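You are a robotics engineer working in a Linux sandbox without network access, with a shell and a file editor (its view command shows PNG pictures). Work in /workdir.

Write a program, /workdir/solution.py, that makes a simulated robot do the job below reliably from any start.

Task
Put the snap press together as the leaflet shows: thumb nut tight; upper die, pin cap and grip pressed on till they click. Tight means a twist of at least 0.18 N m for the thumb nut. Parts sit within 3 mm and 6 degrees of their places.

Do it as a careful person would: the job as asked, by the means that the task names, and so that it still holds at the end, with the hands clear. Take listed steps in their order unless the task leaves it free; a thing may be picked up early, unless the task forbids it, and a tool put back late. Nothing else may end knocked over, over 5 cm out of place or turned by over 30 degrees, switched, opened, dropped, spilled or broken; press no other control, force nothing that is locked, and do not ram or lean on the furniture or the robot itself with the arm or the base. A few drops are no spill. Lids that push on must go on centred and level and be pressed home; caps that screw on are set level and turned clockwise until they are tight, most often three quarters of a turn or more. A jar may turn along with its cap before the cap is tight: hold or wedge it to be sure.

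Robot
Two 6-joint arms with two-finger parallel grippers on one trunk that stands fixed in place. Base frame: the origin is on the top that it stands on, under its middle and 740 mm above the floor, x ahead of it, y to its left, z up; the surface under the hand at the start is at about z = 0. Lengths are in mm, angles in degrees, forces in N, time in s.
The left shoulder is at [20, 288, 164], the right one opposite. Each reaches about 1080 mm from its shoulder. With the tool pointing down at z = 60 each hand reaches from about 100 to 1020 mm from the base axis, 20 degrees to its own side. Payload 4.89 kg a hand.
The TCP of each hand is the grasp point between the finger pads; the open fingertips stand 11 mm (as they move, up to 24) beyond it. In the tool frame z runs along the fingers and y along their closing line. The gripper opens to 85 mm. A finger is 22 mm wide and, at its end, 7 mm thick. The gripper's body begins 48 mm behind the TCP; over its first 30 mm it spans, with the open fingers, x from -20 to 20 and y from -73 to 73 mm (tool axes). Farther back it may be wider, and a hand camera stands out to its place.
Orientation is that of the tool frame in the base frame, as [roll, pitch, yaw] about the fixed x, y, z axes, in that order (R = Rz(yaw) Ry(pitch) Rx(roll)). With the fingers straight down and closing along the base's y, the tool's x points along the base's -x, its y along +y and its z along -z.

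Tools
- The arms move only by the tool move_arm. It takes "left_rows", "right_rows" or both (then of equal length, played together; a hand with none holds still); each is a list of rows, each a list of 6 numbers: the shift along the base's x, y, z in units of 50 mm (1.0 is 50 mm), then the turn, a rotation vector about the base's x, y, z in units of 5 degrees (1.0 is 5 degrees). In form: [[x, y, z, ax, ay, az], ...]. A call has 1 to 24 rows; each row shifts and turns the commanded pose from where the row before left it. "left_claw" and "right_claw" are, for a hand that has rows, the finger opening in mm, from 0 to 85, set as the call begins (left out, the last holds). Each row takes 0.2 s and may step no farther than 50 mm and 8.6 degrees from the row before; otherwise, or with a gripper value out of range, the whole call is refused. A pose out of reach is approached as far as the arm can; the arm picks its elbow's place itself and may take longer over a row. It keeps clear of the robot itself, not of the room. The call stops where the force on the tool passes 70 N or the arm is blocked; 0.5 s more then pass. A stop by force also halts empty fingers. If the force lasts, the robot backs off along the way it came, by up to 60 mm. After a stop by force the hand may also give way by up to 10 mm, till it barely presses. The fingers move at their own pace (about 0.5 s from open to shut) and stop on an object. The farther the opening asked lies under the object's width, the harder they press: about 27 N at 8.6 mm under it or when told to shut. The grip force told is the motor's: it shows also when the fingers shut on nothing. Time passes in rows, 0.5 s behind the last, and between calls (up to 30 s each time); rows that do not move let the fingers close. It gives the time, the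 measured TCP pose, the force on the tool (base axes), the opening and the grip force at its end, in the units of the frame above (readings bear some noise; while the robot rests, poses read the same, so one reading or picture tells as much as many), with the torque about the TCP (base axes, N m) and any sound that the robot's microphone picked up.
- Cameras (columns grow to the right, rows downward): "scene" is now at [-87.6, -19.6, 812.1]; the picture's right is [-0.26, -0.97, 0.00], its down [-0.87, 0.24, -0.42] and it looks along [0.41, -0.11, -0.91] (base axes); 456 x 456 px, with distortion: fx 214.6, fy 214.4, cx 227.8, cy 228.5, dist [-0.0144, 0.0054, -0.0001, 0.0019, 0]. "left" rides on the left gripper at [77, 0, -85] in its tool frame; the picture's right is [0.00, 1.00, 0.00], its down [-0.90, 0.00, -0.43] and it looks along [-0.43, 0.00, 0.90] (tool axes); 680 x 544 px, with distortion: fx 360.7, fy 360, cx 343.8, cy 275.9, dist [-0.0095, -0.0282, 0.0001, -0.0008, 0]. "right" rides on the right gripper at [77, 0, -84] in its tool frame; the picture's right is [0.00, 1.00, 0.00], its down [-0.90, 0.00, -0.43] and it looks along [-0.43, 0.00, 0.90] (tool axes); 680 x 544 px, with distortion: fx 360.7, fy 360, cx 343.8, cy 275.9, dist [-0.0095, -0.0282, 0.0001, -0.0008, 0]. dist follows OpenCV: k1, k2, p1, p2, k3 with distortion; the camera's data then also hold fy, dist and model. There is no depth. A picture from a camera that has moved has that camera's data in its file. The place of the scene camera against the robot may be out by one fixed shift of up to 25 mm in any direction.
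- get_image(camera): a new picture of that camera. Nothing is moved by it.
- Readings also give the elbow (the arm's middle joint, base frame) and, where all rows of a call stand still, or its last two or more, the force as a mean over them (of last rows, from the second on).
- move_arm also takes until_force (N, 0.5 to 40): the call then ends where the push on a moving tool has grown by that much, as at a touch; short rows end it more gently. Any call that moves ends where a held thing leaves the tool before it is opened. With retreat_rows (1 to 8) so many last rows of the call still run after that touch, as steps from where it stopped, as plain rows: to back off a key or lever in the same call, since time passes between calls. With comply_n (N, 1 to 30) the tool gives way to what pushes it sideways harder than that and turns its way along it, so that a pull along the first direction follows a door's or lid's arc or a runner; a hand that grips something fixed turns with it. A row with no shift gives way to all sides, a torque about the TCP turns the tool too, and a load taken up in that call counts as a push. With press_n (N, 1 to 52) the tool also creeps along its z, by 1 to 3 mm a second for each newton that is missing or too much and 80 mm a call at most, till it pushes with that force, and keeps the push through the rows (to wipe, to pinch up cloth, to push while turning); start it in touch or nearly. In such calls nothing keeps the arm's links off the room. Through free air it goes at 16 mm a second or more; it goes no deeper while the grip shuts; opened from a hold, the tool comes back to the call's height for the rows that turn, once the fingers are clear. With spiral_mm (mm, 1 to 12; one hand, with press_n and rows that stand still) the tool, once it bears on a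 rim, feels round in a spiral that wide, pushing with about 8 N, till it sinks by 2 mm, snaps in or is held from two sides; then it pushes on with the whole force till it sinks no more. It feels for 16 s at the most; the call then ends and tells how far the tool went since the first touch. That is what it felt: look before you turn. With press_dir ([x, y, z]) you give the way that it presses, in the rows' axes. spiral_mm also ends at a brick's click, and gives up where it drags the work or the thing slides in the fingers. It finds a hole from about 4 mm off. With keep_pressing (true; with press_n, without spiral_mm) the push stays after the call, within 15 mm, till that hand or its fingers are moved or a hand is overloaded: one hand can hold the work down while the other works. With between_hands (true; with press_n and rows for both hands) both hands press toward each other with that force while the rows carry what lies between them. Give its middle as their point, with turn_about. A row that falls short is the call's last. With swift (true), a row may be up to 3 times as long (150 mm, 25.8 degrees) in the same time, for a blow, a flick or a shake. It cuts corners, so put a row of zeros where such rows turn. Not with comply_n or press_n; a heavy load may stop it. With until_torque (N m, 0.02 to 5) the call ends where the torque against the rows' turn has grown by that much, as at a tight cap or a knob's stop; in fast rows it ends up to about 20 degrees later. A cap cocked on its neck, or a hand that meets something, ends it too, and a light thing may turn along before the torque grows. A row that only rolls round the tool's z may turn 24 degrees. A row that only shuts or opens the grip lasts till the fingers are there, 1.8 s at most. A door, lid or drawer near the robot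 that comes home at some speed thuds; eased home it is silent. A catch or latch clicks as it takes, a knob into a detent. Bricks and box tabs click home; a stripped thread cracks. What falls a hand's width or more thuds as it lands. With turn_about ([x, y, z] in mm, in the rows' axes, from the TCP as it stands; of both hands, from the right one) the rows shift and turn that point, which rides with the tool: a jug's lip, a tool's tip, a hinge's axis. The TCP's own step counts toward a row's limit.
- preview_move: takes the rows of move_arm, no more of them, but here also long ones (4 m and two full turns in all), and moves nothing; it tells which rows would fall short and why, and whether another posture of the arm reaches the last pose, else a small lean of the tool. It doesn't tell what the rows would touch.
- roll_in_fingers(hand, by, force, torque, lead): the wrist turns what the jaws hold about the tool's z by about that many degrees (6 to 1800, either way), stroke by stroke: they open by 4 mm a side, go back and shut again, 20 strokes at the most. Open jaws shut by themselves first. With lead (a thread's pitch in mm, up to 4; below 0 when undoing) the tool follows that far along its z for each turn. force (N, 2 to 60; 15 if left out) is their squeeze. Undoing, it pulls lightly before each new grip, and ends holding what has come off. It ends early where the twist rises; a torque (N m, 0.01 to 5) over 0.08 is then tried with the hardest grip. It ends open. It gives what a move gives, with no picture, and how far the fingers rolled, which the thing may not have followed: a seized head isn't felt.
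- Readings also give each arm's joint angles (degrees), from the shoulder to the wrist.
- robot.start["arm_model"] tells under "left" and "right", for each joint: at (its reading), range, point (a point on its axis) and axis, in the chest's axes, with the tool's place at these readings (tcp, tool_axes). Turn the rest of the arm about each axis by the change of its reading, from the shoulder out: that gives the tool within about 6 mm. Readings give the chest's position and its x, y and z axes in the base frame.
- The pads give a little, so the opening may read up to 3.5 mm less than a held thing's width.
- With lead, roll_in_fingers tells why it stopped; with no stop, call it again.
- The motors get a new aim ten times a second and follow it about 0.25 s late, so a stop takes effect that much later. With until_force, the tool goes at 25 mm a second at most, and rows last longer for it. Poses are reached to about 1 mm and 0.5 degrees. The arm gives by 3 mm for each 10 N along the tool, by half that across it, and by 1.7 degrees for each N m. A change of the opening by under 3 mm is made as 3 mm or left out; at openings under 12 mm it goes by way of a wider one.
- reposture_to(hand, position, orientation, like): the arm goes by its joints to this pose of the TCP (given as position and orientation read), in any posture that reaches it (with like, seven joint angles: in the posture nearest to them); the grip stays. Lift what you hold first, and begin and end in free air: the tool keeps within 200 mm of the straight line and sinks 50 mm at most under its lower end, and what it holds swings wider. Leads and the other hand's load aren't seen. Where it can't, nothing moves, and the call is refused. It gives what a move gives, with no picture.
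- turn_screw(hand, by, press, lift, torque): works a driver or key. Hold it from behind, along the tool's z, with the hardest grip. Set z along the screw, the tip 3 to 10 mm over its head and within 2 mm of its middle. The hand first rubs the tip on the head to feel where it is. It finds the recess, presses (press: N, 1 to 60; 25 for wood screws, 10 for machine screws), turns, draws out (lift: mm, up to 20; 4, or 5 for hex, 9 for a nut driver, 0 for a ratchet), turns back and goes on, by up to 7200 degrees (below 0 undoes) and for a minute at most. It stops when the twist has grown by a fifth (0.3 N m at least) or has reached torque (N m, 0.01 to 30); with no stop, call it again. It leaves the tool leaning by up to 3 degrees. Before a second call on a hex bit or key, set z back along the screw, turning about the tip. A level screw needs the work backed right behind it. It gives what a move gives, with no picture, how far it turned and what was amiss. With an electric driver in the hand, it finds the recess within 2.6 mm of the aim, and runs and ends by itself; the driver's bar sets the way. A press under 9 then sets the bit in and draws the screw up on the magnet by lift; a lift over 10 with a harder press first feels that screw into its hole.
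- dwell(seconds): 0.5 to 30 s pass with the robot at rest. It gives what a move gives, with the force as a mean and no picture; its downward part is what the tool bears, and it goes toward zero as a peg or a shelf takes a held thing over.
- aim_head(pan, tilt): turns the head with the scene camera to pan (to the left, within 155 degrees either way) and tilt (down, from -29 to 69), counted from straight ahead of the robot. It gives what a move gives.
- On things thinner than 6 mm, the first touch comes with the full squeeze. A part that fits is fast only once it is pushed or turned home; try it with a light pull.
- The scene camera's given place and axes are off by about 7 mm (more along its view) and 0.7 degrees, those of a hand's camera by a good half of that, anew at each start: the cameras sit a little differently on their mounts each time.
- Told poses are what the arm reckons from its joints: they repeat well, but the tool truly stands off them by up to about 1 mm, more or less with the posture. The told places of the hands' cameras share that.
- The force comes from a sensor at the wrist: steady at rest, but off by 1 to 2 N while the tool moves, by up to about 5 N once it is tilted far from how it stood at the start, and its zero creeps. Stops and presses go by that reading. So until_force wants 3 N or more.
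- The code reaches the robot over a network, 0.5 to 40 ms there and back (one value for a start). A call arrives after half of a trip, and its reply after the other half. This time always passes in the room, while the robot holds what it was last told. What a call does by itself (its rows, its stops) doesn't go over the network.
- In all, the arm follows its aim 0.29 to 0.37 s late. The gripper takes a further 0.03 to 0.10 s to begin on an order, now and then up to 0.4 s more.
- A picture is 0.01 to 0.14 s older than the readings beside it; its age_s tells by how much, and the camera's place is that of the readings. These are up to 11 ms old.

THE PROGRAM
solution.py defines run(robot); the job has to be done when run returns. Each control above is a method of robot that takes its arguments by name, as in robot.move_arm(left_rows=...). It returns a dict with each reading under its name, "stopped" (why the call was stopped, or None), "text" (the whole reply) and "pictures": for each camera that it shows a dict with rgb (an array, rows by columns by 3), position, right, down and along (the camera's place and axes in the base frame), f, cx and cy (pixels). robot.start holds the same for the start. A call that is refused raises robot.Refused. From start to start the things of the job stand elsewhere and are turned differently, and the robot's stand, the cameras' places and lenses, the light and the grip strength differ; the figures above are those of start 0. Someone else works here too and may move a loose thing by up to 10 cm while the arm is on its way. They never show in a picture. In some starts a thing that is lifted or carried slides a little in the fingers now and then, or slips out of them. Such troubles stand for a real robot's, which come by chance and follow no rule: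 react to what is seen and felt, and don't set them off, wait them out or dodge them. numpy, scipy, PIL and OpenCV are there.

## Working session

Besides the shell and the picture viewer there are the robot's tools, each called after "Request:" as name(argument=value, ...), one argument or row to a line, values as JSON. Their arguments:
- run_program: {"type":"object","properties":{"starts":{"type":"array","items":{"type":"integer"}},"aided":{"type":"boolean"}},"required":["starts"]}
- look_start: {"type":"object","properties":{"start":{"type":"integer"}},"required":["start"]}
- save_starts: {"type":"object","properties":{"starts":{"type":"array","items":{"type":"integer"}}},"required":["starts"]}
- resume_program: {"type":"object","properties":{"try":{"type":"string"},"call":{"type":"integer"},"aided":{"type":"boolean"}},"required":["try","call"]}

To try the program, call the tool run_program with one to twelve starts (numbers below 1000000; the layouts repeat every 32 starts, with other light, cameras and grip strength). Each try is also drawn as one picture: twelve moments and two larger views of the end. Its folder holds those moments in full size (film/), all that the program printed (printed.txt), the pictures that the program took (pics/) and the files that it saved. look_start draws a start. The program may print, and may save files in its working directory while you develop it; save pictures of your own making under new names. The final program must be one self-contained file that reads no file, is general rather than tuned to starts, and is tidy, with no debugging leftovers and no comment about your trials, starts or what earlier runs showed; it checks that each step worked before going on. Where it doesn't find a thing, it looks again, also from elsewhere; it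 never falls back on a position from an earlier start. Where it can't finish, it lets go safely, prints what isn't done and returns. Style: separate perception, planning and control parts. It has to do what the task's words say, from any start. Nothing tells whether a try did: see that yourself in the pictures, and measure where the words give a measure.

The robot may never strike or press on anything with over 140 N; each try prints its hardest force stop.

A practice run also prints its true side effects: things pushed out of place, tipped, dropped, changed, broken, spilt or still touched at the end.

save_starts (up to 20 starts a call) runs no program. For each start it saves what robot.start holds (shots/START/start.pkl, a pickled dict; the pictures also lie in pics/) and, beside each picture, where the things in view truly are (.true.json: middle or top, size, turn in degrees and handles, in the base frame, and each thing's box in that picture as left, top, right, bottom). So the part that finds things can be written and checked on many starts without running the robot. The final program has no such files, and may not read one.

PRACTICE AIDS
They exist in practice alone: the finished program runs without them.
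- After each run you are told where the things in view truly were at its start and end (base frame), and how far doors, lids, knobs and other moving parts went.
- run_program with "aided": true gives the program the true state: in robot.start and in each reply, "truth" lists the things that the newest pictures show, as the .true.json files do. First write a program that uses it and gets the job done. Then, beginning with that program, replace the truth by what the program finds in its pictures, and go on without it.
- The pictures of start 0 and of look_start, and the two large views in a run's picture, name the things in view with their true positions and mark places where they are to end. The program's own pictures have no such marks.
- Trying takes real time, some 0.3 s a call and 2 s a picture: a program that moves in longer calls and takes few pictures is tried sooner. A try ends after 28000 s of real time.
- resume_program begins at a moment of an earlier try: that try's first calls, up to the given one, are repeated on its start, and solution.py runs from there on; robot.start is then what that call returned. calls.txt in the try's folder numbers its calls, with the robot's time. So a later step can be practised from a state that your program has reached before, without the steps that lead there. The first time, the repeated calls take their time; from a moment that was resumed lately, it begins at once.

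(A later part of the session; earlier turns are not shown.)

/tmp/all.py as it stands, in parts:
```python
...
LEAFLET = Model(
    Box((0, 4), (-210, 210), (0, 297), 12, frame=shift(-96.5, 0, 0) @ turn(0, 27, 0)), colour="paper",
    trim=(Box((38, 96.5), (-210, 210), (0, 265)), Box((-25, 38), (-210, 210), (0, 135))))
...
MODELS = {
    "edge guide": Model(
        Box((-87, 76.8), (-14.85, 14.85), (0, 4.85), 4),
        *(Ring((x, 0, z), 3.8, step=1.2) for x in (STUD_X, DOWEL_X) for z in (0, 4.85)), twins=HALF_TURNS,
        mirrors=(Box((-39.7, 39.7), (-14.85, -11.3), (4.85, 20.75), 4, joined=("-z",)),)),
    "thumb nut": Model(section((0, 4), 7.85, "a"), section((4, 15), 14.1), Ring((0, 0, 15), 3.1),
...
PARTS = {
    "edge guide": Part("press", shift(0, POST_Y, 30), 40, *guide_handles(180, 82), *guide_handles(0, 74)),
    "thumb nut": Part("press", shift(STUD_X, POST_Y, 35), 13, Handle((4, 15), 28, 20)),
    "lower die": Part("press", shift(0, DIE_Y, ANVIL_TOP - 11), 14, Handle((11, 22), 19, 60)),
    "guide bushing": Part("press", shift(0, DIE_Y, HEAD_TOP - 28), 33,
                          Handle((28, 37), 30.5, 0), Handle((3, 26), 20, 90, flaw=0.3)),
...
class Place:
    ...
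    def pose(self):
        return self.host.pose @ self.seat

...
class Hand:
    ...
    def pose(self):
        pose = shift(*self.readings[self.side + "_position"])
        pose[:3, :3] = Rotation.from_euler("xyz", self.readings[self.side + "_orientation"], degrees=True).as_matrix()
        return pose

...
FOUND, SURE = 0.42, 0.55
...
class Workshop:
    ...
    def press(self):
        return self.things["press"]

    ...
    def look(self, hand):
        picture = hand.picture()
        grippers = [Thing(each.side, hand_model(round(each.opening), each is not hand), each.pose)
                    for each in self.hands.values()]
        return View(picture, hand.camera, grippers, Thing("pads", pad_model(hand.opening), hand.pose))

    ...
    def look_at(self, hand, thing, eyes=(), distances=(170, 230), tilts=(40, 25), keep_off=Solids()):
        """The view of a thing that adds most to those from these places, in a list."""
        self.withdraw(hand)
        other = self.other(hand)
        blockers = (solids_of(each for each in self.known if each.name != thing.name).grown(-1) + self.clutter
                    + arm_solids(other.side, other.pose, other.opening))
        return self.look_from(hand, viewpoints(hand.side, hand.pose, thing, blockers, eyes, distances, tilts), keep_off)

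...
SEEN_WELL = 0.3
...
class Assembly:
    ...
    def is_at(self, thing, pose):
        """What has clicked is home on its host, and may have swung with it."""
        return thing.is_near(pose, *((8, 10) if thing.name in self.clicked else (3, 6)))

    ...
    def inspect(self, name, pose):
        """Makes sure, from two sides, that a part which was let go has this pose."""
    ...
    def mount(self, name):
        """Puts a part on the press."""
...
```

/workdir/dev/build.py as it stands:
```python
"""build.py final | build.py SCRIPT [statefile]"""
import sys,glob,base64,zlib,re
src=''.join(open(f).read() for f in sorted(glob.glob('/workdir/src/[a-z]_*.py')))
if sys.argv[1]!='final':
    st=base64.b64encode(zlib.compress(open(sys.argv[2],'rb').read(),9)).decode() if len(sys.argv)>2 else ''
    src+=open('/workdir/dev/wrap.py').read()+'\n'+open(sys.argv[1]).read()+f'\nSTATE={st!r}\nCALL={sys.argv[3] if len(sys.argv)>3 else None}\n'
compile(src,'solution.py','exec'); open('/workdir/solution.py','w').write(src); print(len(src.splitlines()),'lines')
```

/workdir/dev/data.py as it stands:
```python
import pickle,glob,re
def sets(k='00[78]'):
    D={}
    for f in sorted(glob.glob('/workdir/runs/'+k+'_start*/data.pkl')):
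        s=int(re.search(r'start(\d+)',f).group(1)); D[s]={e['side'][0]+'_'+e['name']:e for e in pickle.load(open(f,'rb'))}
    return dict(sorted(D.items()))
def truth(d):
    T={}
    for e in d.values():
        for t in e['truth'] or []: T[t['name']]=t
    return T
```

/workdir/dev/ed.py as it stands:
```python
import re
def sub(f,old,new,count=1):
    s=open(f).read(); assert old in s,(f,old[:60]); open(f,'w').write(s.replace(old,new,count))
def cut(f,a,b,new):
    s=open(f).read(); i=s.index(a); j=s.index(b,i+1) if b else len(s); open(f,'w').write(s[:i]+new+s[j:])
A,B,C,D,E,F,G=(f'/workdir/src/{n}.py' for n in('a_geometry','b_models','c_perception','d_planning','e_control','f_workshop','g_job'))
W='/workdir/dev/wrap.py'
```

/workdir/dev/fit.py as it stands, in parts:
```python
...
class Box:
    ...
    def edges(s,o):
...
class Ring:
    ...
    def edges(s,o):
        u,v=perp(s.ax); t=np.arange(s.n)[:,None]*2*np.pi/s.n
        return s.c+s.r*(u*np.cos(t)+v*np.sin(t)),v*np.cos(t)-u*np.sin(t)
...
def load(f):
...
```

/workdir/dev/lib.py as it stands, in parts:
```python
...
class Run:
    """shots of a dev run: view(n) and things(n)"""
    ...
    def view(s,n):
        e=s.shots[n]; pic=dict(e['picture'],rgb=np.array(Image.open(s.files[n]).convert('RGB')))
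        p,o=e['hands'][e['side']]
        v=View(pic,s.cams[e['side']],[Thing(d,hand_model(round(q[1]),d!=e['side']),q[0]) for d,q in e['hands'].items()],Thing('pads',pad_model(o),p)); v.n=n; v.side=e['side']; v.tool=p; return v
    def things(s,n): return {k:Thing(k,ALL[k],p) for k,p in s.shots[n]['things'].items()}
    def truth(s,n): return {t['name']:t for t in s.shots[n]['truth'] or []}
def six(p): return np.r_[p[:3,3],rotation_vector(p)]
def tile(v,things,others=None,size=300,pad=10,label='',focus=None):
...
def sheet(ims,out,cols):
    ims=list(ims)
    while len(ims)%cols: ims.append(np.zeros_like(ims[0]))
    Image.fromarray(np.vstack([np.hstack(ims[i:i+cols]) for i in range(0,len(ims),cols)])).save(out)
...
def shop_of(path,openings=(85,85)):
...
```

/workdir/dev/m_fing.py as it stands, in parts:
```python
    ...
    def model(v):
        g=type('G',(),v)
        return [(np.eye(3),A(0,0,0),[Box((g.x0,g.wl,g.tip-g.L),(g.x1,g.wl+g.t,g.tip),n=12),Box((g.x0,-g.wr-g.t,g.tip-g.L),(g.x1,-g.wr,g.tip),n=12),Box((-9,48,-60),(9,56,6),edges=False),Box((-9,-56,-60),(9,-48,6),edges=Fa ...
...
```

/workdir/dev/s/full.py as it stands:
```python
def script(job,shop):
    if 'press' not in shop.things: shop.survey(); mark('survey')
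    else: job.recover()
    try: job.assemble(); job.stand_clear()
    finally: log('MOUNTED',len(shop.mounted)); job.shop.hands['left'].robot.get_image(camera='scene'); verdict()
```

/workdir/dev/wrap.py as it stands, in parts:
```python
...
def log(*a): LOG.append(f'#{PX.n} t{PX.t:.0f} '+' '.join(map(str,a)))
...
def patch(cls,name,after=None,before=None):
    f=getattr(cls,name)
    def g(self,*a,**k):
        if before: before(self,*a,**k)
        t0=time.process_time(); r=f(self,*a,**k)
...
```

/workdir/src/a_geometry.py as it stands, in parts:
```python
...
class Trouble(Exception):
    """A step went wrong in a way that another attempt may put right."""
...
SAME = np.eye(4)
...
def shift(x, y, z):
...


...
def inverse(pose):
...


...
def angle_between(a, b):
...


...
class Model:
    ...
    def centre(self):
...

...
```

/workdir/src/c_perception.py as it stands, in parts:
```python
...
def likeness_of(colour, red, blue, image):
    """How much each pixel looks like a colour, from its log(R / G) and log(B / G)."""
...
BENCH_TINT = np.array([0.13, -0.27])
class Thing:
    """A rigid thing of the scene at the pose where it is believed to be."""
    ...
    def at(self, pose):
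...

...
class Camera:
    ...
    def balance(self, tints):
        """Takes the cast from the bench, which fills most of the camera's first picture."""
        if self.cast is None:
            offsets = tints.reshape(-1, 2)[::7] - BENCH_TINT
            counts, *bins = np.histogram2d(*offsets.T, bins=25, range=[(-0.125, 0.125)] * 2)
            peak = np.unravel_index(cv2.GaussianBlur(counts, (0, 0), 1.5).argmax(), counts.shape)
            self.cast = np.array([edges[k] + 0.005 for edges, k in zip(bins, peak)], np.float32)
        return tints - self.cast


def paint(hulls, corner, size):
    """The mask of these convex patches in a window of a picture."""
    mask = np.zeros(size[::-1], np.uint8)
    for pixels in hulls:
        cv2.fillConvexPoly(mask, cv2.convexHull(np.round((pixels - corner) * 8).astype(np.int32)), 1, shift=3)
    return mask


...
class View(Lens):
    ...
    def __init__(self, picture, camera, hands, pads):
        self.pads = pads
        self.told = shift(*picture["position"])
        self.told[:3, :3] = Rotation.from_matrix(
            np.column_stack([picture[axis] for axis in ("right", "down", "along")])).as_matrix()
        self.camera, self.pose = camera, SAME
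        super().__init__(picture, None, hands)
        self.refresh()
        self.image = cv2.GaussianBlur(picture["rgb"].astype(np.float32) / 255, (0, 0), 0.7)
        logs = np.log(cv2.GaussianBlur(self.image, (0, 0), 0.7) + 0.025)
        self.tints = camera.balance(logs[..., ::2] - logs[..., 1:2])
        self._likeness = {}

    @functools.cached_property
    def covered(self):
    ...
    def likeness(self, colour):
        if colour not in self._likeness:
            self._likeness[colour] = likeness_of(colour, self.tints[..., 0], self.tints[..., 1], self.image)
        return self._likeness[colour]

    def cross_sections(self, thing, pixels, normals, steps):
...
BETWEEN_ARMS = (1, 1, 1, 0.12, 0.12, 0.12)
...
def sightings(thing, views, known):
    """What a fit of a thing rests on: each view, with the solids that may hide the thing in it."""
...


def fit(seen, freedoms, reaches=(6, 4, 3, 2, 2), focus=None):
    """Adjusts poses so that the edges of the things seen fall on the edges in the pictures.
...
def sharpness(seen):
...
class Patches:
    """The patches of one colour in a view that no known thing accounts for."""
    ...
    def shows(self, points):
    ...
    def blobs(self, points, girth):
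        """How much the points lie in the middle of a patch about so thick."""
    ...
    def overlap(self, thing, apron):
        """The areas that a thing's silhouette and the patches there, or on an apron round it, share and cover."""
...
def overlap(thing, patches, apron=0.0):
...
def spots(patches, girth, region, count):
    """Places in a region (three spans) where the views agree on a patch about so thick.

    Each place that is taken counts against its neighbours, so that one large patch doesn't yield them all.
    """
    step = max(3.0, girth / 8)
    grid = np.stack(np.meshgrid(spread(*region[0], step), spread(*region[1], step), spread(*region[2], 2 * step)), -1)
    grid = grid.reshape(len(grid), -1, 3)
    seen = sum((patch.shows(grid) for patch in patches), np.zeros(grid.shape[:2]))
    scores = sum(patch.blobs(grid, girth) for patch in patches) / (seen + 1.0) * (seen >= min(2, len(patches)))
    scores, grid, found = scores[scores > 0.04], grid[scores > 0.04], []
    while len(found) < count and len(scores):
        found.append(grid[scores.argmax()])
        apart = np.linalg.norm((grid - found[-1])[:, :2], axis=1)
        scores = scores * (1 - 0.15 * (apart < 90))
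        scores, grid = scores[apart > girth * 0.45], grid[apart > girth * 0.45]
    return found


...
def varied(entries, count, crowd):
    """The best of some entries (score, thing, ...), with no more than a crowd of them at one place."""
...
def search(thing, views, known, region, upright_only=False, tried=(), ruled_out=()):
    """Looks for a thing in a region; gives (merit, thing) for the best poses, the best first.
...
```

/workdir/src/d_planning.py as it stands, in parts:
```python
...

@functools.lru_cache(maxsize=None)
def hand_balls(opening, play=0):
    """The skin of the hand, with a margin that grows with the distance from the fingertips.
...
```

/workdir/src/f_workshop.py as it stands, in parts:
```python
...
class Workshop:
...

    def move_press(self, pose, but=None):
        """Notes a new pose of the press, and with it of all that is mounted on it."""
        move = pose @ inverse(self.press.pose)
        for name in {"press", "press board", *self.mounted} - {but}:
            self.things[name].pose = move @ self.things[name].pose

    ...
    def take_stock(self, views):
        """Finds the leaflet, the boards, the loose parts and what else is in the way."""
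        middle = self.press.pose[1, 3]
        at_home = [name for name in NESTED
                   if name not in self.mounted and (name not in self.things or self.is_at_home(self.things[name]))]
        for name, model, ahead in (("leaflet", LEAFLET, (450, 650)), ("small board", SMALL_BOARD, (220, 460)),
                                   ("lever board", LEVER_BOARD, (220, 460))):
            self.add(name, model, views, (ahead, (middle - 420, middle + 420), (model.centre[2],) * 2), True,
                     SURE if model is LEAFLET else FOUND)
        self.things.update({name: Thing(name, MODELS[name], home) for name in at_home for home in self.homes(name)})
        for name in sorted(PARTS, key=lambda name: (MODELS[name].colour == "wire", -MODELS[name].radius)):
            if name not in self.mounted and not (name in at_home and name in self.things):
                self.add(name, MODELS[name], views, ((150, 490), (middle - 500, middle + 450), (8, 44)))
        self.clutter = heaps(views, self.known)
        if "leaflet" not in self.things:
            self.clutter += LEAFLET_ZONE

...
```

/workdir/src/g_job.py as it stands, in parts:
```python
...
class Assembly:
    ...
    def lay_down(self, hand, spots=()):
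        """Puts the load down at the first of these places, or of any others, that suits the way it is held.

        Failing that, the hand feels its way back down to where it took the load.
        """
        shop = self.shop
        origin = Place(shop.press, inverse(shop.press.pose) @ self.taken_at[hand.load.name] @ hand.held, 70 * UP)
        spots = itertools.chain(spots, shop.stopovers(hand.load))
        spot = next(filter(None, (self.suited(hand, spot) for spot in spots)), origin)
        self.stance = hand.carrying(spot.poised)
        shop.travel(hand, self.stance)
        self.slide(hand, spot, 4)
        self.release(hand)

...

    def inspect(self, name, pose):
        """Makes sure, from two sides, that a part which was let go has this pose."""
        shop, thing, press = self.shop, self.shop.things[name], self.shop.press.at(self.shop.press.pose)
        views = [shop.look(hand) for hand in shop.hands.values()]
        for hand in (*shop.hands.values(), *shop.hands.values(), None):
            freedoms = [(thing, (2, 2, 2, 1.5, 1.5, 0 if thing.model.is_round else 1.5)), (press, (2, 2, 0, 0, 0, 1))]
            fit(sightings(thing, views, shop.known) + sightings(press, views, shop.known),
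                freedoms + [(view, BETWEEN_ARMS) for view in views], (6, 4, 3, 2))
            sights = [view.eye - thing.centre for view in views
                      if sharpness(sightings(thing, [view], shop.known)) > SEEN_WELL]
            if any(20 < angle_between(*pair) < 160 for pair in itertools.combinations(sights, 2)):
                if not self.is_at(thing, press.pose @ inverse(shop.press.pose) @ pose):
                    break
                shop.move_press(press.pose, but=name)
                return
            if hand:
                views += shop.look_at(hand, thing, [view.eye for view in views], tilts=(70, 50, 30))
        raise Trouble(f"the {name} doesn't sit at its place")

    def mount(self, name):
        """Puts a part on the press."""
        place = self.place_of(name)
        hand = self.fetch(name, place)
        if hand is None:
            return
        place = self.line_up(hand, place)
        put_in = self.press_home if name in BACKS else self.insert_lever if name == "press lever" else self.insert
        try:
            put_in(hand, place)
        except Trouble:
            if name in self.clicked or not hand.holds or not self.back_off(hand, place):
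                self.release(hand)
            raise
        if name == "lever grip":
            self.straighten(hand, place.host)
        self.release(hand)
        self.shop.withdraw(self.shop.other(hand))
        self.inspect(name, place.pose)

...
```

View /tmp/a.png

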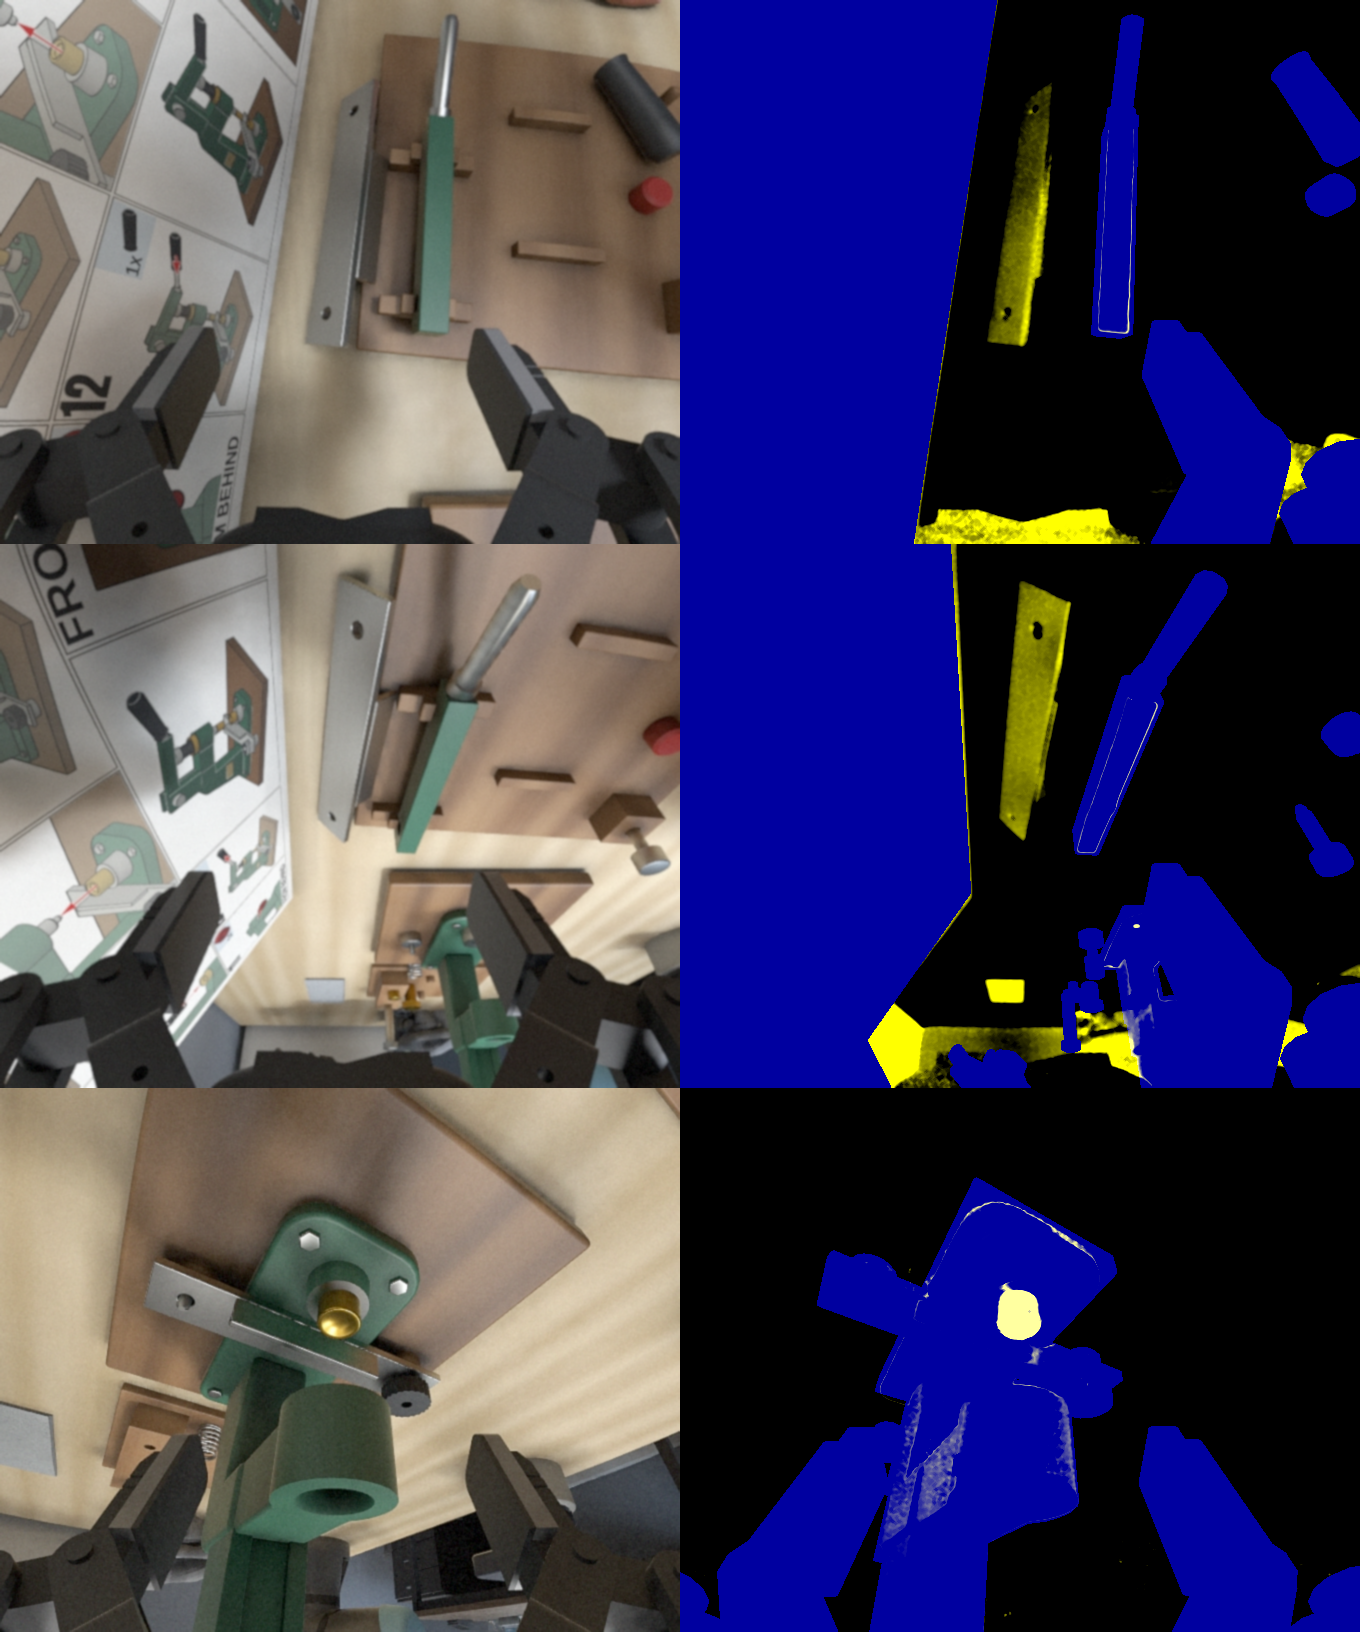

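```bash
cd /workdir && export OMP_NUM_THREADS=1; cat > /tmp/t92.py <<'EOF'
exec(open('/workdir/dev/lib.py').read())
R=Run('045_start137'); V=[R.view(n) for n in (344,346)]; K=R.things(346); thing=K['lower die']; known=list(K.values()); press=K['press'].at(K['press'].pose)
print(thing.centre,six(press.pose))
ims=[tile(v,[thing,press],size=400,focus=thing,pad=30) for v in V]
freedoms = [(thing, (2, 2, 2, 1.5, 1.5, 0)), (press, (2, 2, 0, 0, 0, 1))]
fit(sightings(thing, V, known) + sightings(press, V, known), freedoms + [(view, BETWEEN_ARMS) for view in V], (6, 4, 3, 2))
print(thing.centre,six(press.pose),[six(v.pose) for v in V],[sharpness(sightings(thing,[v],known)) for v in V])
ims+=[tile(v,[thing,press],size=400,focus=thing,pad=30) for v in V]
sheet(ims,'/tmp/a.png',4)
EOF
python3 /tmp/t92.py
```

```text
[ 326.47 -156.61   42.85] [ 329.15 -122.01    0.48    0.01    0.02    0.12]
[ 326.08 -156.16   39.81] [ 328.3  -122.07    0.48    0.01    0.02   -0.63] [array([ 0.67,  0.85, -0.33, -0.  ,  0.  ,  0.01]), array([ 0.09,  0.91,  0.06, -0.01,  0.01, -0.01])] [np.float32(0.39447057), np.float32(0.4051701)]
```

View /tmp/a.png

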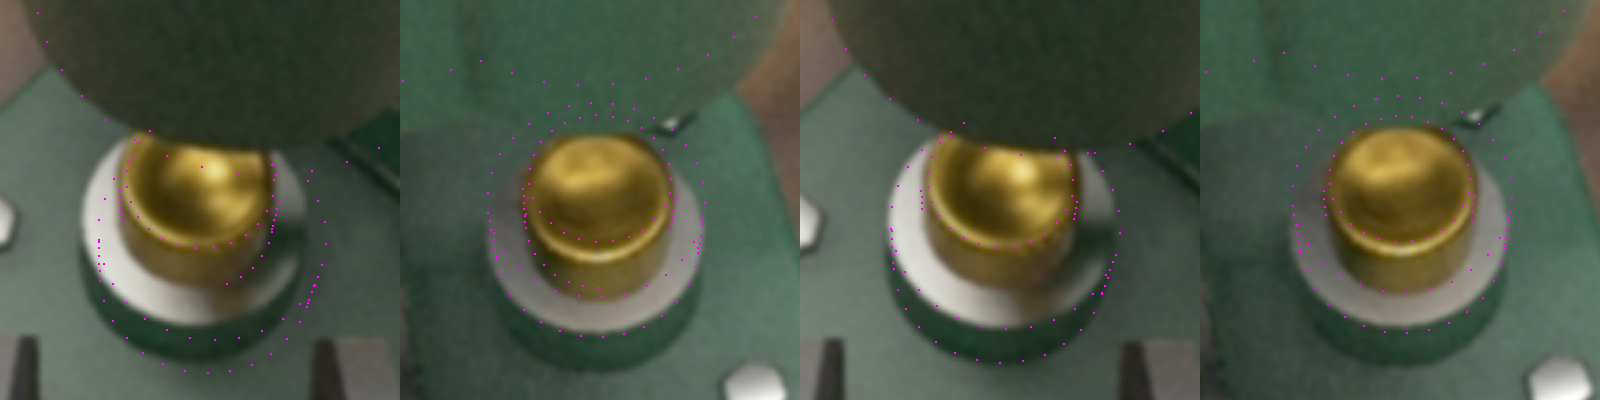

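```bash
cd /workdir && export OMP_NUM_THREADS=1; cat > /tmp/e5.py <<'EOF'
exec(open('/workdir/dev/ed.py').read())
cut(G,'    def inspect(self, name, pose):','    def mount(self, name):','''    def inspect(self, name, pose):
        """Makes sure, from two sides or more, that a part which was let go has this pose."""
        shop, thing = self.shop, self.shop.things[name]
        views, believed, on_press = [shop.look(hand) for hand in shop.hands.values()], thing.pose, shop.on_press(pose)
        for hand in (*shop.hands.values(), *shop.hands.values(), None):
            thing.pose, press = believed, shop.press.at(shop.press.pose)
            freedoms = [(thing, (2, 2, 2, 1.5, 1.5, 0 if thing.model.is_round else 1.5)), (press, (2, 2, 0, 0, 0, 1))]
            fit(sightings(thing, views, shop.known) + sightings(press, views, shop.known),
                freedoms + [(view, BETWEEN_ARMS) for view in views], (6, 4, 3, 2))
            sights = [view.eye - thing.centre for view in views
                      if sharpness(sightings(thing, [view], shop.known)) > SEEN_WELL]
            if (any(20 < angle_between(*pair) < 160 for pair in itertools.combinations(sights, 2))
                    and self.is_at(thing, press.pose @ on_press)):
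                shop.move_press(press.pose, but=name)
                return
            if hand:
                views += shop.look_at(hand, thing, [view.eye for view in views], tilts=(70, 50, 30))
        raise Trouble(f"the {name} doesn't sit at its place")

''')
sub(F,'''    def move_press(self''','''    def on_press(self, pose):
        """A pose as told in the frame of the press."""
        return inverse(self.press.pose) @ pose

    def move_press(self''')
sub(G,'inverse(shop.press.pose) @ self.taken_at[hand.load.name] @ hand.held','shop.on_press(self.taken_at[hand.load.name] @ hand.held)')
EOF
python3 /tmp/e5.py; python3 dev/build.py dev/s/full.py; cp -r src /tmp/src_bak9; (nohup python3 /tmp/t82.py > /tmp/t82.out 2>&1 &)
```

```text
2826 lines
```

Request:
run_program(
  starts=[161,165,175,176,179,180,181,182,184,185,186,187],
  aided=true,
)

```text
start 161: the simulator could not run this start; take another

start 165: the simulator could not run this start; take another

start 175: the simulator could not run this start; take another

start 176: the simulator could not run this start; take another

start 179: the simulator could not run this start; take another

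start 180: the simulator could not run this start; take another

start 181: the simulator could not run this start; take another

start 182: the simulator could not run this start; take another

start 184: the simulator could not run this start; take another

start 185: the simulator could not run this start; take another

start 186: the simulator could not run this start; take another

start 187: the simulator could not run this start; take another
```

```bash
cd /workdir; ls runs | tail -5; ls runs/046* 2>/dev/null | head; python3 -c "
import runpy; d=runpy.run_path('solution.py'); print('ok', 'run' in d)"; cat /tmp/t82.out | tail -5; free -m; df -h /workdir | tail -1; du -sh runs
```

```text
046_start182
046_start184
046_start185
046_start186
046_start187
runs/046_start161:
pics
printed.txt
solution.py

runs/046_start165:
pics
printed.txt
solution.py

ok True
040_start70 thumb nut 45 A 0 0.57/0.31 113s B 0 0.57/0.38 74s
040_start68 return spring 0 A 0 0.60/0.35 83s B 0 0.60/0.45 63s
040_start70 return spring 90 A 0 0.58/0.31 75s B 0 0.61/0.53 59s
040_start75 edge guide 31 A 0 0.56/0.47 721s B 0 0.53/0.40 9s
040_start76 edge guide 37 A 0 0.68/0.42 688s B 0 0.69/0.37 10s
               total        used        free      shared  buff/cache   available
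Mem:            3984         766        3158          13         286        3218
Swap:              0           0           0
/dev/vda        252G  5.3G   76G   7% /
3.7G	runs
```

```bash
cd /workdir && for d in runs/046_*; do echo $d $(ls $d/pics | wc -l) $(cat $d/printed.txt | head -3); done; dmesg 2>/dev/null | tail -8; ps aux --sort=-rss | head -8; uptime
```

```text
runs/046_start161 30
runs/046_start165 30
runs/046_start175 30
runs/046_start176 30
runs/046_start179 30
runs/046_start180 30
runs/046_start181 28
runs/046_start182 30
runs/046_start184 30
runs/046_start185 30
runs/046_start186 30
runs/046_start187 30
USER       PID %CPU %MEM    VSZ   RSS TTY      STAT START   TIME COMMAND
root         1  0.5  0.3  67776 15528 ?        S<Ll Dec25   3:17 /process_api --firecracker-init --addr 0.0.0.0:2024 --max-ws-buffer-size 32768 --block-local-connections --log-vsock-port 5002 --control-vsock-port 5001 --listen-vsock-port 2024 --tcp-readiness-only --auth-required
agent    16196  0.0  0.1   7112  4224 ?        R    10:31   0:00 ps aux --sort=-rss
agent      447  0.0  0.0   6040  3516 ?        Ss   Dec25   0:01 bash /dev/fd/3
 10:31:34 up 10:55,  0 users,  load average: 21.12, 32.03, 21.59
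```

```bash
cd /workdir && export OMP_NUM_THREADS=1; grep -n "tints" src/*.py dev/*.py; cat > /tmp/e6.py <<'EOF'
exec(open('/workdir/dev/ed.py').read())
sub(C,'''        logs = np.log(cv2.GaussianBlur(self.image, (0, 0), 0.7) + 0.025)
        self.tints = camera.balance(logs[..., ::2] - logs[..., 1:2])
        self._likeness = {}
''','''        self._likeness = {}
        self.likeness("bench")
''')
sub(C,'''        if colour not in self._likeness:
            self._likeness[colour] = likeness_of(colour, self.tints[..., 0], self.tints[..., 1], self.image)
        return self._likeness[colour]
''','''        """The map of a colour; the last few are kept."""
        if colour not in self._likeness:
            logs = np.log(cv2.GaussianBlur(self.image, (0, 0), 0.7) + 0.025)
            tints = self.camera.balance(logs[..., ::2] - logs[..., 1:2])
            self._likeness = dict(list(self._likeness.items())[-2:])
            self._likeness[colour] = likeness_of(colour, tints[..., 0], tints[..., 1], self.image)
        return self._likeness[colour]
''')
sub(D,'''@functools.lru_cache(maxsize=None)
def grasps(name):''','''@functools.lru_cache(maxsize=1)
def grasps(name):''')
EOF
python3 /tmp/e6.py; cat >> /tmp/t93.py <<'EOF'
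y0=shop.press.pose[1,3]
for n in ('pin cap','return spring','edge guide'):
    search(Thing(n,MODELS[n],SAME),V[6:],[t for t in shop.known if t.name not in PARTS],((0,720),(y0-640,y0+640),(8,44)))
EOF
sed -i 's/^for n in PARTS: grasps(n)/for n in PARTS: rss(f"{n} {len(grasps(n))}")/' /tmp/t93.py; python3 /tmp/t93.py
```

```text
src/c_perception.py:91:    def balance(self, tints):
src/c_perception.py:94:            offsets = tints.reshape(-1, 2)[::7] - BENCH_TINT
src/c_perception.py:98:        return tints - self.cast
src/c_perception.py:186:        self.tints = camera.balance(logs[..., ::2] - logs[..., 1:2])
src/c_perception.py:199:            self._likeness[colour] = likeness_of(colour, self.tints[..., 0], self.tints[..., 1], self.image)
start now 83 peak 83 0s
12 views now 170 peak 169 1s
leaflet 0.57 now 239 peak 243 4s
small board 0.74 now 260 peak 260 9s
lever board 0.56 now 260 peak 260 17s
edge guide 0.63 now 253 peak 266 31s
lever grip 0.62 now 253 peak 288 41s
guide bushing 0.64 now 253 peak 288 46s
thumb nut 0.75 now 255 peak 288 53s
pin cap 0.57 now 254 peak 291 60s
return spring 0.68 now 271 peak 293 64s
stock now 271 peak 293 65s
edge guide 34808 now 280 peak 293 70s
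thumb nut 2458 now 278 peak 293 71s
lower die 2484 now 275 peak 293 71s
guide bushing 2466 now 275 peak 293 72s
return spring 2228 now 275 peak 293 73s
ram 2716 now 275 peak 293 73s
upper die 2434 now 275 peak 293 74s
press lever 7080 now 275 peak 293 75s
pivot pin 2104 now 275 peak 293 76s
pin cap 2674 now 275 peak 293 76s
lever grip 2270 now 275 peak 293 77s
grasps now 275 peak 293 77s
plan now 280 peak 293 82s
pin cap 0.58 now 281 peak 374 87s
return spring 0.61 now 297 peak 374 91s
edge guide 0.61 now 279 peak 374 99s
```

```bash
cd /workdir && export OMP_NUM_THREADS=1; cat > /tmp/e7.py <<'EOF'
exec(open('/workdir/dev/ed.py').read())
sub(C,'''        self._likeness = {}
        self.likeness("bench")
''','''        self._likeness = {}
        if camera.cast is None:
            camera.balance(self.tints)

    @property
    def tints(self):
        logs = np.log(cv2.GaussianBlur(self.image, (0, 0), 0.7) + 0.025)
        return logs[..., ::2] - logs[..., 1:2]
''')
sub(C,'''            logs = np.log(cv2.GaussianBlur(self.image, (0, 0), 0.7) + 0.025)
            tints = self.camera.balance(logs[..., ::2] - logs[..., 1:2])
''','''            tints = self.tints - self.camera.cast
''')
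cut(C,'''        if self.cast is None:
            offsets''','''

def paint(''','''        offsets = tints.reshape(-1, 2)[::7] - BENCH_TINT
        counts, *bins = np.histogram2d(*offsets.T, bins=25, range=[(-0.125, 0.125)] * 2)
        peak = np.unravel_index(cv2.GaussianBlur(counts, (0, 0), 1.5).argmax(), counts.shape)
        self.cast = np.array([edges[k] + 0.005 for edges, k in zip(bins, peak)], np.float32)
''')
sub(C,'''    step = max(3.0, girth / 8)
''','''    def agreement(points):
        seen = sum((patch.shows(points) for patch in patches), np.zeros(points.shape[:2]))
        return sum(patch.blobs(points, girth) for patch in patches) / (seen + 1.0) * (seen >= min(2, len(patches)))

    step = max(3.0, girth / 8)
''')
sub(C,'''    seen = sum((patch.shows(grid) for patch in patches), np.zeros(grid.shape[:2]))
    scores = sum(patch.blobs(grid, girth) for patch in patches) / (seen + 1.0) * (seen >= min(2, len(patches)))
''','''    scores = np.vstack([agreement(rows) for rows in np.array_split(grid, 1 + grid.size // 400000)])
''')
EOF
python3 /tmp/e7.py; cat > /tmp/t94.py <<'EOF'
exec(open('/workdir/dev/lib.py').read())
for d in sorted(glob.glob('/workdir/runs/04[45]_*')):
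    if not os.path.exists(d+'/shots.pkl'): continue
    R=Run(os.path.basename(d)); st=min(glob.glob(R.dir+'/state*.pkl'),key=lambda f:int(re.findall(r'state(\d+)',f)[0])); n0=int(re.findall(r'state(\d+)',st)[0])
    V=[R.view(n) for n in sorted(R.shots) if n<=n0]; job,shop=shop_of(st); y0=shop.press.pose[1,3]
    rs=search(Thing('leaflet',LEAFLET,SAME),V,[shop.press,shop.things['press board']],((450,650),(y0-420,y0+420),(LEAFLET.centre[2],)*2),True)
    old=shop.things.get('leaflet'); m=re.findall(r'search (\S+) leaflet',open(d+'/log.txt').read())[0]
    print(d[-12:],m,f'{rs[0][0]:.2f}',old and rs[0][1].centre-old.centre,[round(float(r[0]),2) for r in varied(rs,3,1)],flush=True)
EOF
python3 /tmp/t94.py; tail -1 /tmp/t82.out
```

```text
044_start102 0.66 0.68 [-2.12  0.48 -0.  ] [0.68, 0.37]
044_start103 0.64 0.66 [ 0.78 -3.05 -0.  ] [0.66]
044_start107 0.70 0.70 [0.72 0.21 0.  ] [0.7, 0.44]
044_start108 0.72 0.71 [ 0.41  0.19 -0.  ] [0.71, 0.39]
044_start109 0.74 0.76 [ 0.35 -0.85 -0.  ] [0.76]
044_start114 0.68 0.68 [-0.07 -0.49 -0.  ] [0.68, 0.41]
044_start117 0.66 0.62 [ 0.39 -0.81 -0.  ] [0.62, 0.39]
044_start119 0.78 0.70 [-1.2  -0.34  0.  ] [0.7, 0.36]
044_start124 0.69 0.65 [0.4 1.9 0. ] [0.65, 0.33]
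044_start127 0.70 0.71 [ 0.53 -1.37 -0.  ] [0.71]
/044_start99 0.71 0.71 [ 0.61  0.73 -0.  ] [0.71]
045_start128 0.65 0.66 [-2.08 -1.2  -0.  ] [0.66]
045_start130 0.61 0.57 [ 0.93 -0.44 -0.  ] [0.57]
045_start131 0.66 0.64 [ 0.02 -1.85 -0.  ] [0.64]
045_start132 0.57 0.57 [ 0.33 -0.08 -0.  ] [0.57]
045_start136 0.72 0.67 [ 1.08 -1.58 -0.  ] [0.67]
045_start137 0.67 0.68 [-1.68 -1.33 -0.  ] [0.68, 0.39]
045_start138 0.62 0.70 [-1.17 42.2  -0.  ] [0.7]
045_start142 0.64 0.55 [ 0.76 -3.48 -0.  ] [0.55]
045_start145 0.68 0.67 [ 2.22 22.26 -0.  ] [0.67]
045_start157 0.72 0.75 [2.37 4.02 0.  ] [0.75, 0.46]
045_start158 0.68 0.68 [1.85 0.17 0.  ] [0.68]
044_start108 return spring 0 A 0 0.72/0.33 6s B 0 0.75/0.42 6s
```

```bash
cd /workdir && grep -h "leaflet c" runs/04[45]_*/log.txt | awk '{$1=$1};1' | sed 's/ax\[[^]]*\]//' | cut -c1-100; python3 - <<'EOF'
exec(open('/workdir/dev/ed.py').read())
sub(F,'''(model.centre[2],) * 2), True,
                     SURE if model is LEAFLET else FOUND)''','''(model.centre[2],) * 2), True, 0.48)''')
EOF
```

```text
#54 t51 search 0.66 leaflet c[ 571.08 -273.15 131.41]  err[-22.92 1.85 -1.59] tilt 0 4s
#54 t52 search 0.64 leaflet c[ 584.36 -216.92 131.41]  err[-22.64 3.08 -1.59] tilt 0 3s
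#54 t51 search 0.70 leaflet c[ 546.89 -266.61 131.41]  err[-24.11 0.39 -1.59] tilt 0 4s
#54 t54 search 0.72 leaflet c[ 564.08 -167.89 131.41]  err[-23.92 0.11 -1.59] tilt 0 5s
#54 t56 search 0.74 leaflet c[ 578.42 -351.03 131.41]  err[-22.58 0.97 -1.59] tilt 0 4s
#54 t55 search 0.68 leaflet c[ 544.79 -207.73 131.41]  err[-24.21 0.27 -1.59] tilt 0 4s
#50 t50 search 0.66 leaflet c[ 574.28 -361.86 131.41]  err[-23.72 0.14 -1.59] tilt 0 3s
#459 t647 search 0.75 leaflet c[ 574.4 -362.86 131.41]  err[-23.6 -0.86 -1.59] tilt 0 2s
#882 t1194 search 0.70 leaflet c[ 574.6 -362.61 131.41]  err[-23.4 -0.61 -1.59] tilt 0 4s
#54 t55 search 0.78 leaflet c[ 578.76 -154.87 131.41]  err[-23.24 -0.87 -1.59] tilt 0 4s
#54 t50 search 0.69 leaflet c[ 590.47 -181.28 131.41]  err[-23.53 -1.28 -1.59] tilt 0 4s
#54 t54 search 0.70 leaflet c[ 572.94 -222.41 131.41]  err[-23.06 0.59 -1.59] tilt 0 4s
#54 t50 search 0.71 leaflet c[ 544.36 -215.23 131.41]  err[-24.64 0.77 -1.59] tilt 0 3s
#525 t845 search 0.72 leaflet c[ 546.87 -215.69 131.41]  err[-22.13 0.31 -1.59] tilt 0 2s
#957 t1503 search 0.73 leaflet c[ 546.75 -215.89 131.41]  err[-22.25 0.11 -1.59] tilt 0 3s
#50 t50 search 0.65 leaflet c[ 546.91 -357.71 131.41]  err[-24.09 -0.71 -1.59] tilt 0 5s
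#152 t282 search 0.73 leaflet c[ 547.37 -357.58 131.41]  err[-23.63 -0.58 -1.59] tilt 0 4s
#54 t53 search 0.61 leaflet c[ 574.62 -346.68 131.41]  err[-22.38 2.32 -1.59] tilt 0 3s
#54 t50 search 0.66 leaflet c[ 546.5 -216.68 131.41]  err[-22.5 -0.68 -1.59] tilt 0 4s
#54 t52 search 0.57 leaflet c[ 572.6 -225.76 131.41]  err[-22.4 0.24 -1.59] tilt 0 3s
#54 t50 search 0.72 leaflet c[ 582.8 -264.65 131.41]  err[-23.2 3.35 -1.59] tilt 0 4s
#50 t50 search 0.67 leaflet c[ 555.84 -316.34 131.41]  err[-25.16 -0.34 -1.59] tilt 0 4s
#54 t53 search 0.62 leaflet c[ 578.36 -298.17 131.41]  err[-21.64 -44.17 -1.59] tilt 0 4s
#54 t51 search 0.64 leaflet c[ 574.11 -245.35 131.41]  err[-22.89 1.65 -1.59] tilt 0 5s
#54 t52 search 0.68 leaflet c[ 569.93 -337.61 131.41]  err[-23.07 2.39 -1.59] tilt 0 3s
#54 t54 search 0.72 leaflet c[ 563.24 -294.08 131.41]  err[-22.76 0.92 -1.59] tilt 0 4s
#54 t55 search 0.68 leaflet c[ 554.9 -245.06 131.41]  err[-24.1 1.94 -1.59] tilt 0 3s
```

```bash
cd /workdir && export OMP_NUM_THREADS=1; cat > /tmp/t95.py <<'EOF'
exec(open('/workdir/dev/lib.py').read())
ims=[]
for run in ('045_start145','045_start138','045_start142'):
    R=Run(run); st=min(glob.glob(R.dir+'/state*.pkl'),key=lambda f:int(re.findall(r'state(\d+)',f)[0])); n0=int(re.findall(r'state(\d+)',st)[0])
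    V=[R.view(n) for n in sorted(R.shots) if n<=n0]; job,shop=shop_of(st); y0=shop.press.pose[1,3]; K=[shop.press,shop.things['press board']]
    T={}
    for n in sorted(R.shots):
        if n<=n0: T.update(R.truth(n))
    L=shop.things['leaflet']; L=L.at(shift(0,T['press leaflet']['centre'][1]-L.centre[1],0)@L.pose)
    P=[Patches(v,'paper',K) for v in V]
    near=sorted([p for p in P if p.shows(L.centre[None,None]).all()],key=lambda p:np.linalg.norm(p.view.eye-L.centre))
    print(run,[p.view.n for p in near])
    for sel in (near[:4],near,P):
        print([f'{dy}:{overlap(L.at(shift(0,dy,0)@L.pose),sel):.2f}/{sharpness(sightings(L.at(shift(0,dy,0)@L.pose),[p.view for p in sel],K)):.2f}' for dy in (-45,-30,-15,-5,0,5,15,30,45)])
    if run=='045_start145':
        for p in near[:4]: ims+=[tile(p.view,[L],size=450), cv2.resize((np.dstack([p.map]*3)*255).astype(np.uint8),(450,450))]
sheet(ims,'/tmp/a.png',4)
EOF
python3 /tmp/t95.py
```

```text
045_start145 [38, 10, 24]
['-45:0.63/0.19', '-30:0.67/0.24', '-15:0.71/0.32', '-5:0.74/0.47', '0:0.76/0.57', '5:0.76/0.47', '15:0.75/0.38', '30:0.72/0.29', '45:0.69/0.20']
['-45:0.63/0.19', '-30:0.67/0.24', '-15:0.71/0.32', '-5:0.74/0.47', '0:0.76/0.57', '5:0.76/0.47', '15:0.75/0.38', '30:0.72/0.29', '45:0.69/0.20']
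['-45:0.67/0.23', '-30:0.71/0.28', '-15:0.76/0.35', '-5:0.79/0.47', '0:0.81/0.54', '5:0.81/0.48', '15:0.79/0.33', '30:0.75/0.27', '45:0.72/0.20']
045_start138 [10, 38, 24]
['-45:0.76/0.40', '-30:0.78/0.41', '-15:0.79/0.35', '-5:0.80/0.27', '0:0.80/0.50', '5:0.80/0.26', '15:0.78/0.24', '30:0.75/0.17', '45:0.72/0.12']
['-45:0.76/0.40', '-30:0.78/0.41', '-15:0.79/0.35', '-5:0.80/0.27', '0:0.80/0.50', '5:0.80/0.26', '15:0.78/0.24', '30:0.75/0.17', '45:0.72/0.12']
['-45:0.71/0.33', '-30:0.75/0.33', '-15:0.80/0.33', '-5:0.83/0.31', '0:0.84/0.47', '5:0.83/0.27', '15:0.80/0.23', '30:0.75/0.20', '45:0.71/0.17']
045_start142 [10, 38, 24]
['-45:0.69/0.19', '-30:0.74/0.29', '-15:0.78/0.32', '-5:0.80/0.35', '0:0.80/0.53', '5:0.80/0.30', '15:0.79/0.31', '30:0.77/0.26', '45:0.75/0.25']
['-45:0.69/0.19', '-30:0.74/0.29', '-15:0.78/0.32', '-5:0.80/0.35', '0:0.80/0.53', '5:0.80/0.30', '15:0.79/0.31', '30:0.77/0.26', '45:0.75/0.25']
['-45:0.70/0.23', '-30:0.75/0.28', '-15:0.79/0.30', '-5:0.82/0.36', '0:0.83/0.49', '5:0.82/0.35', '15:0.80/0.34', '30:0.77/0.28', '45:0.73/0.17']
```

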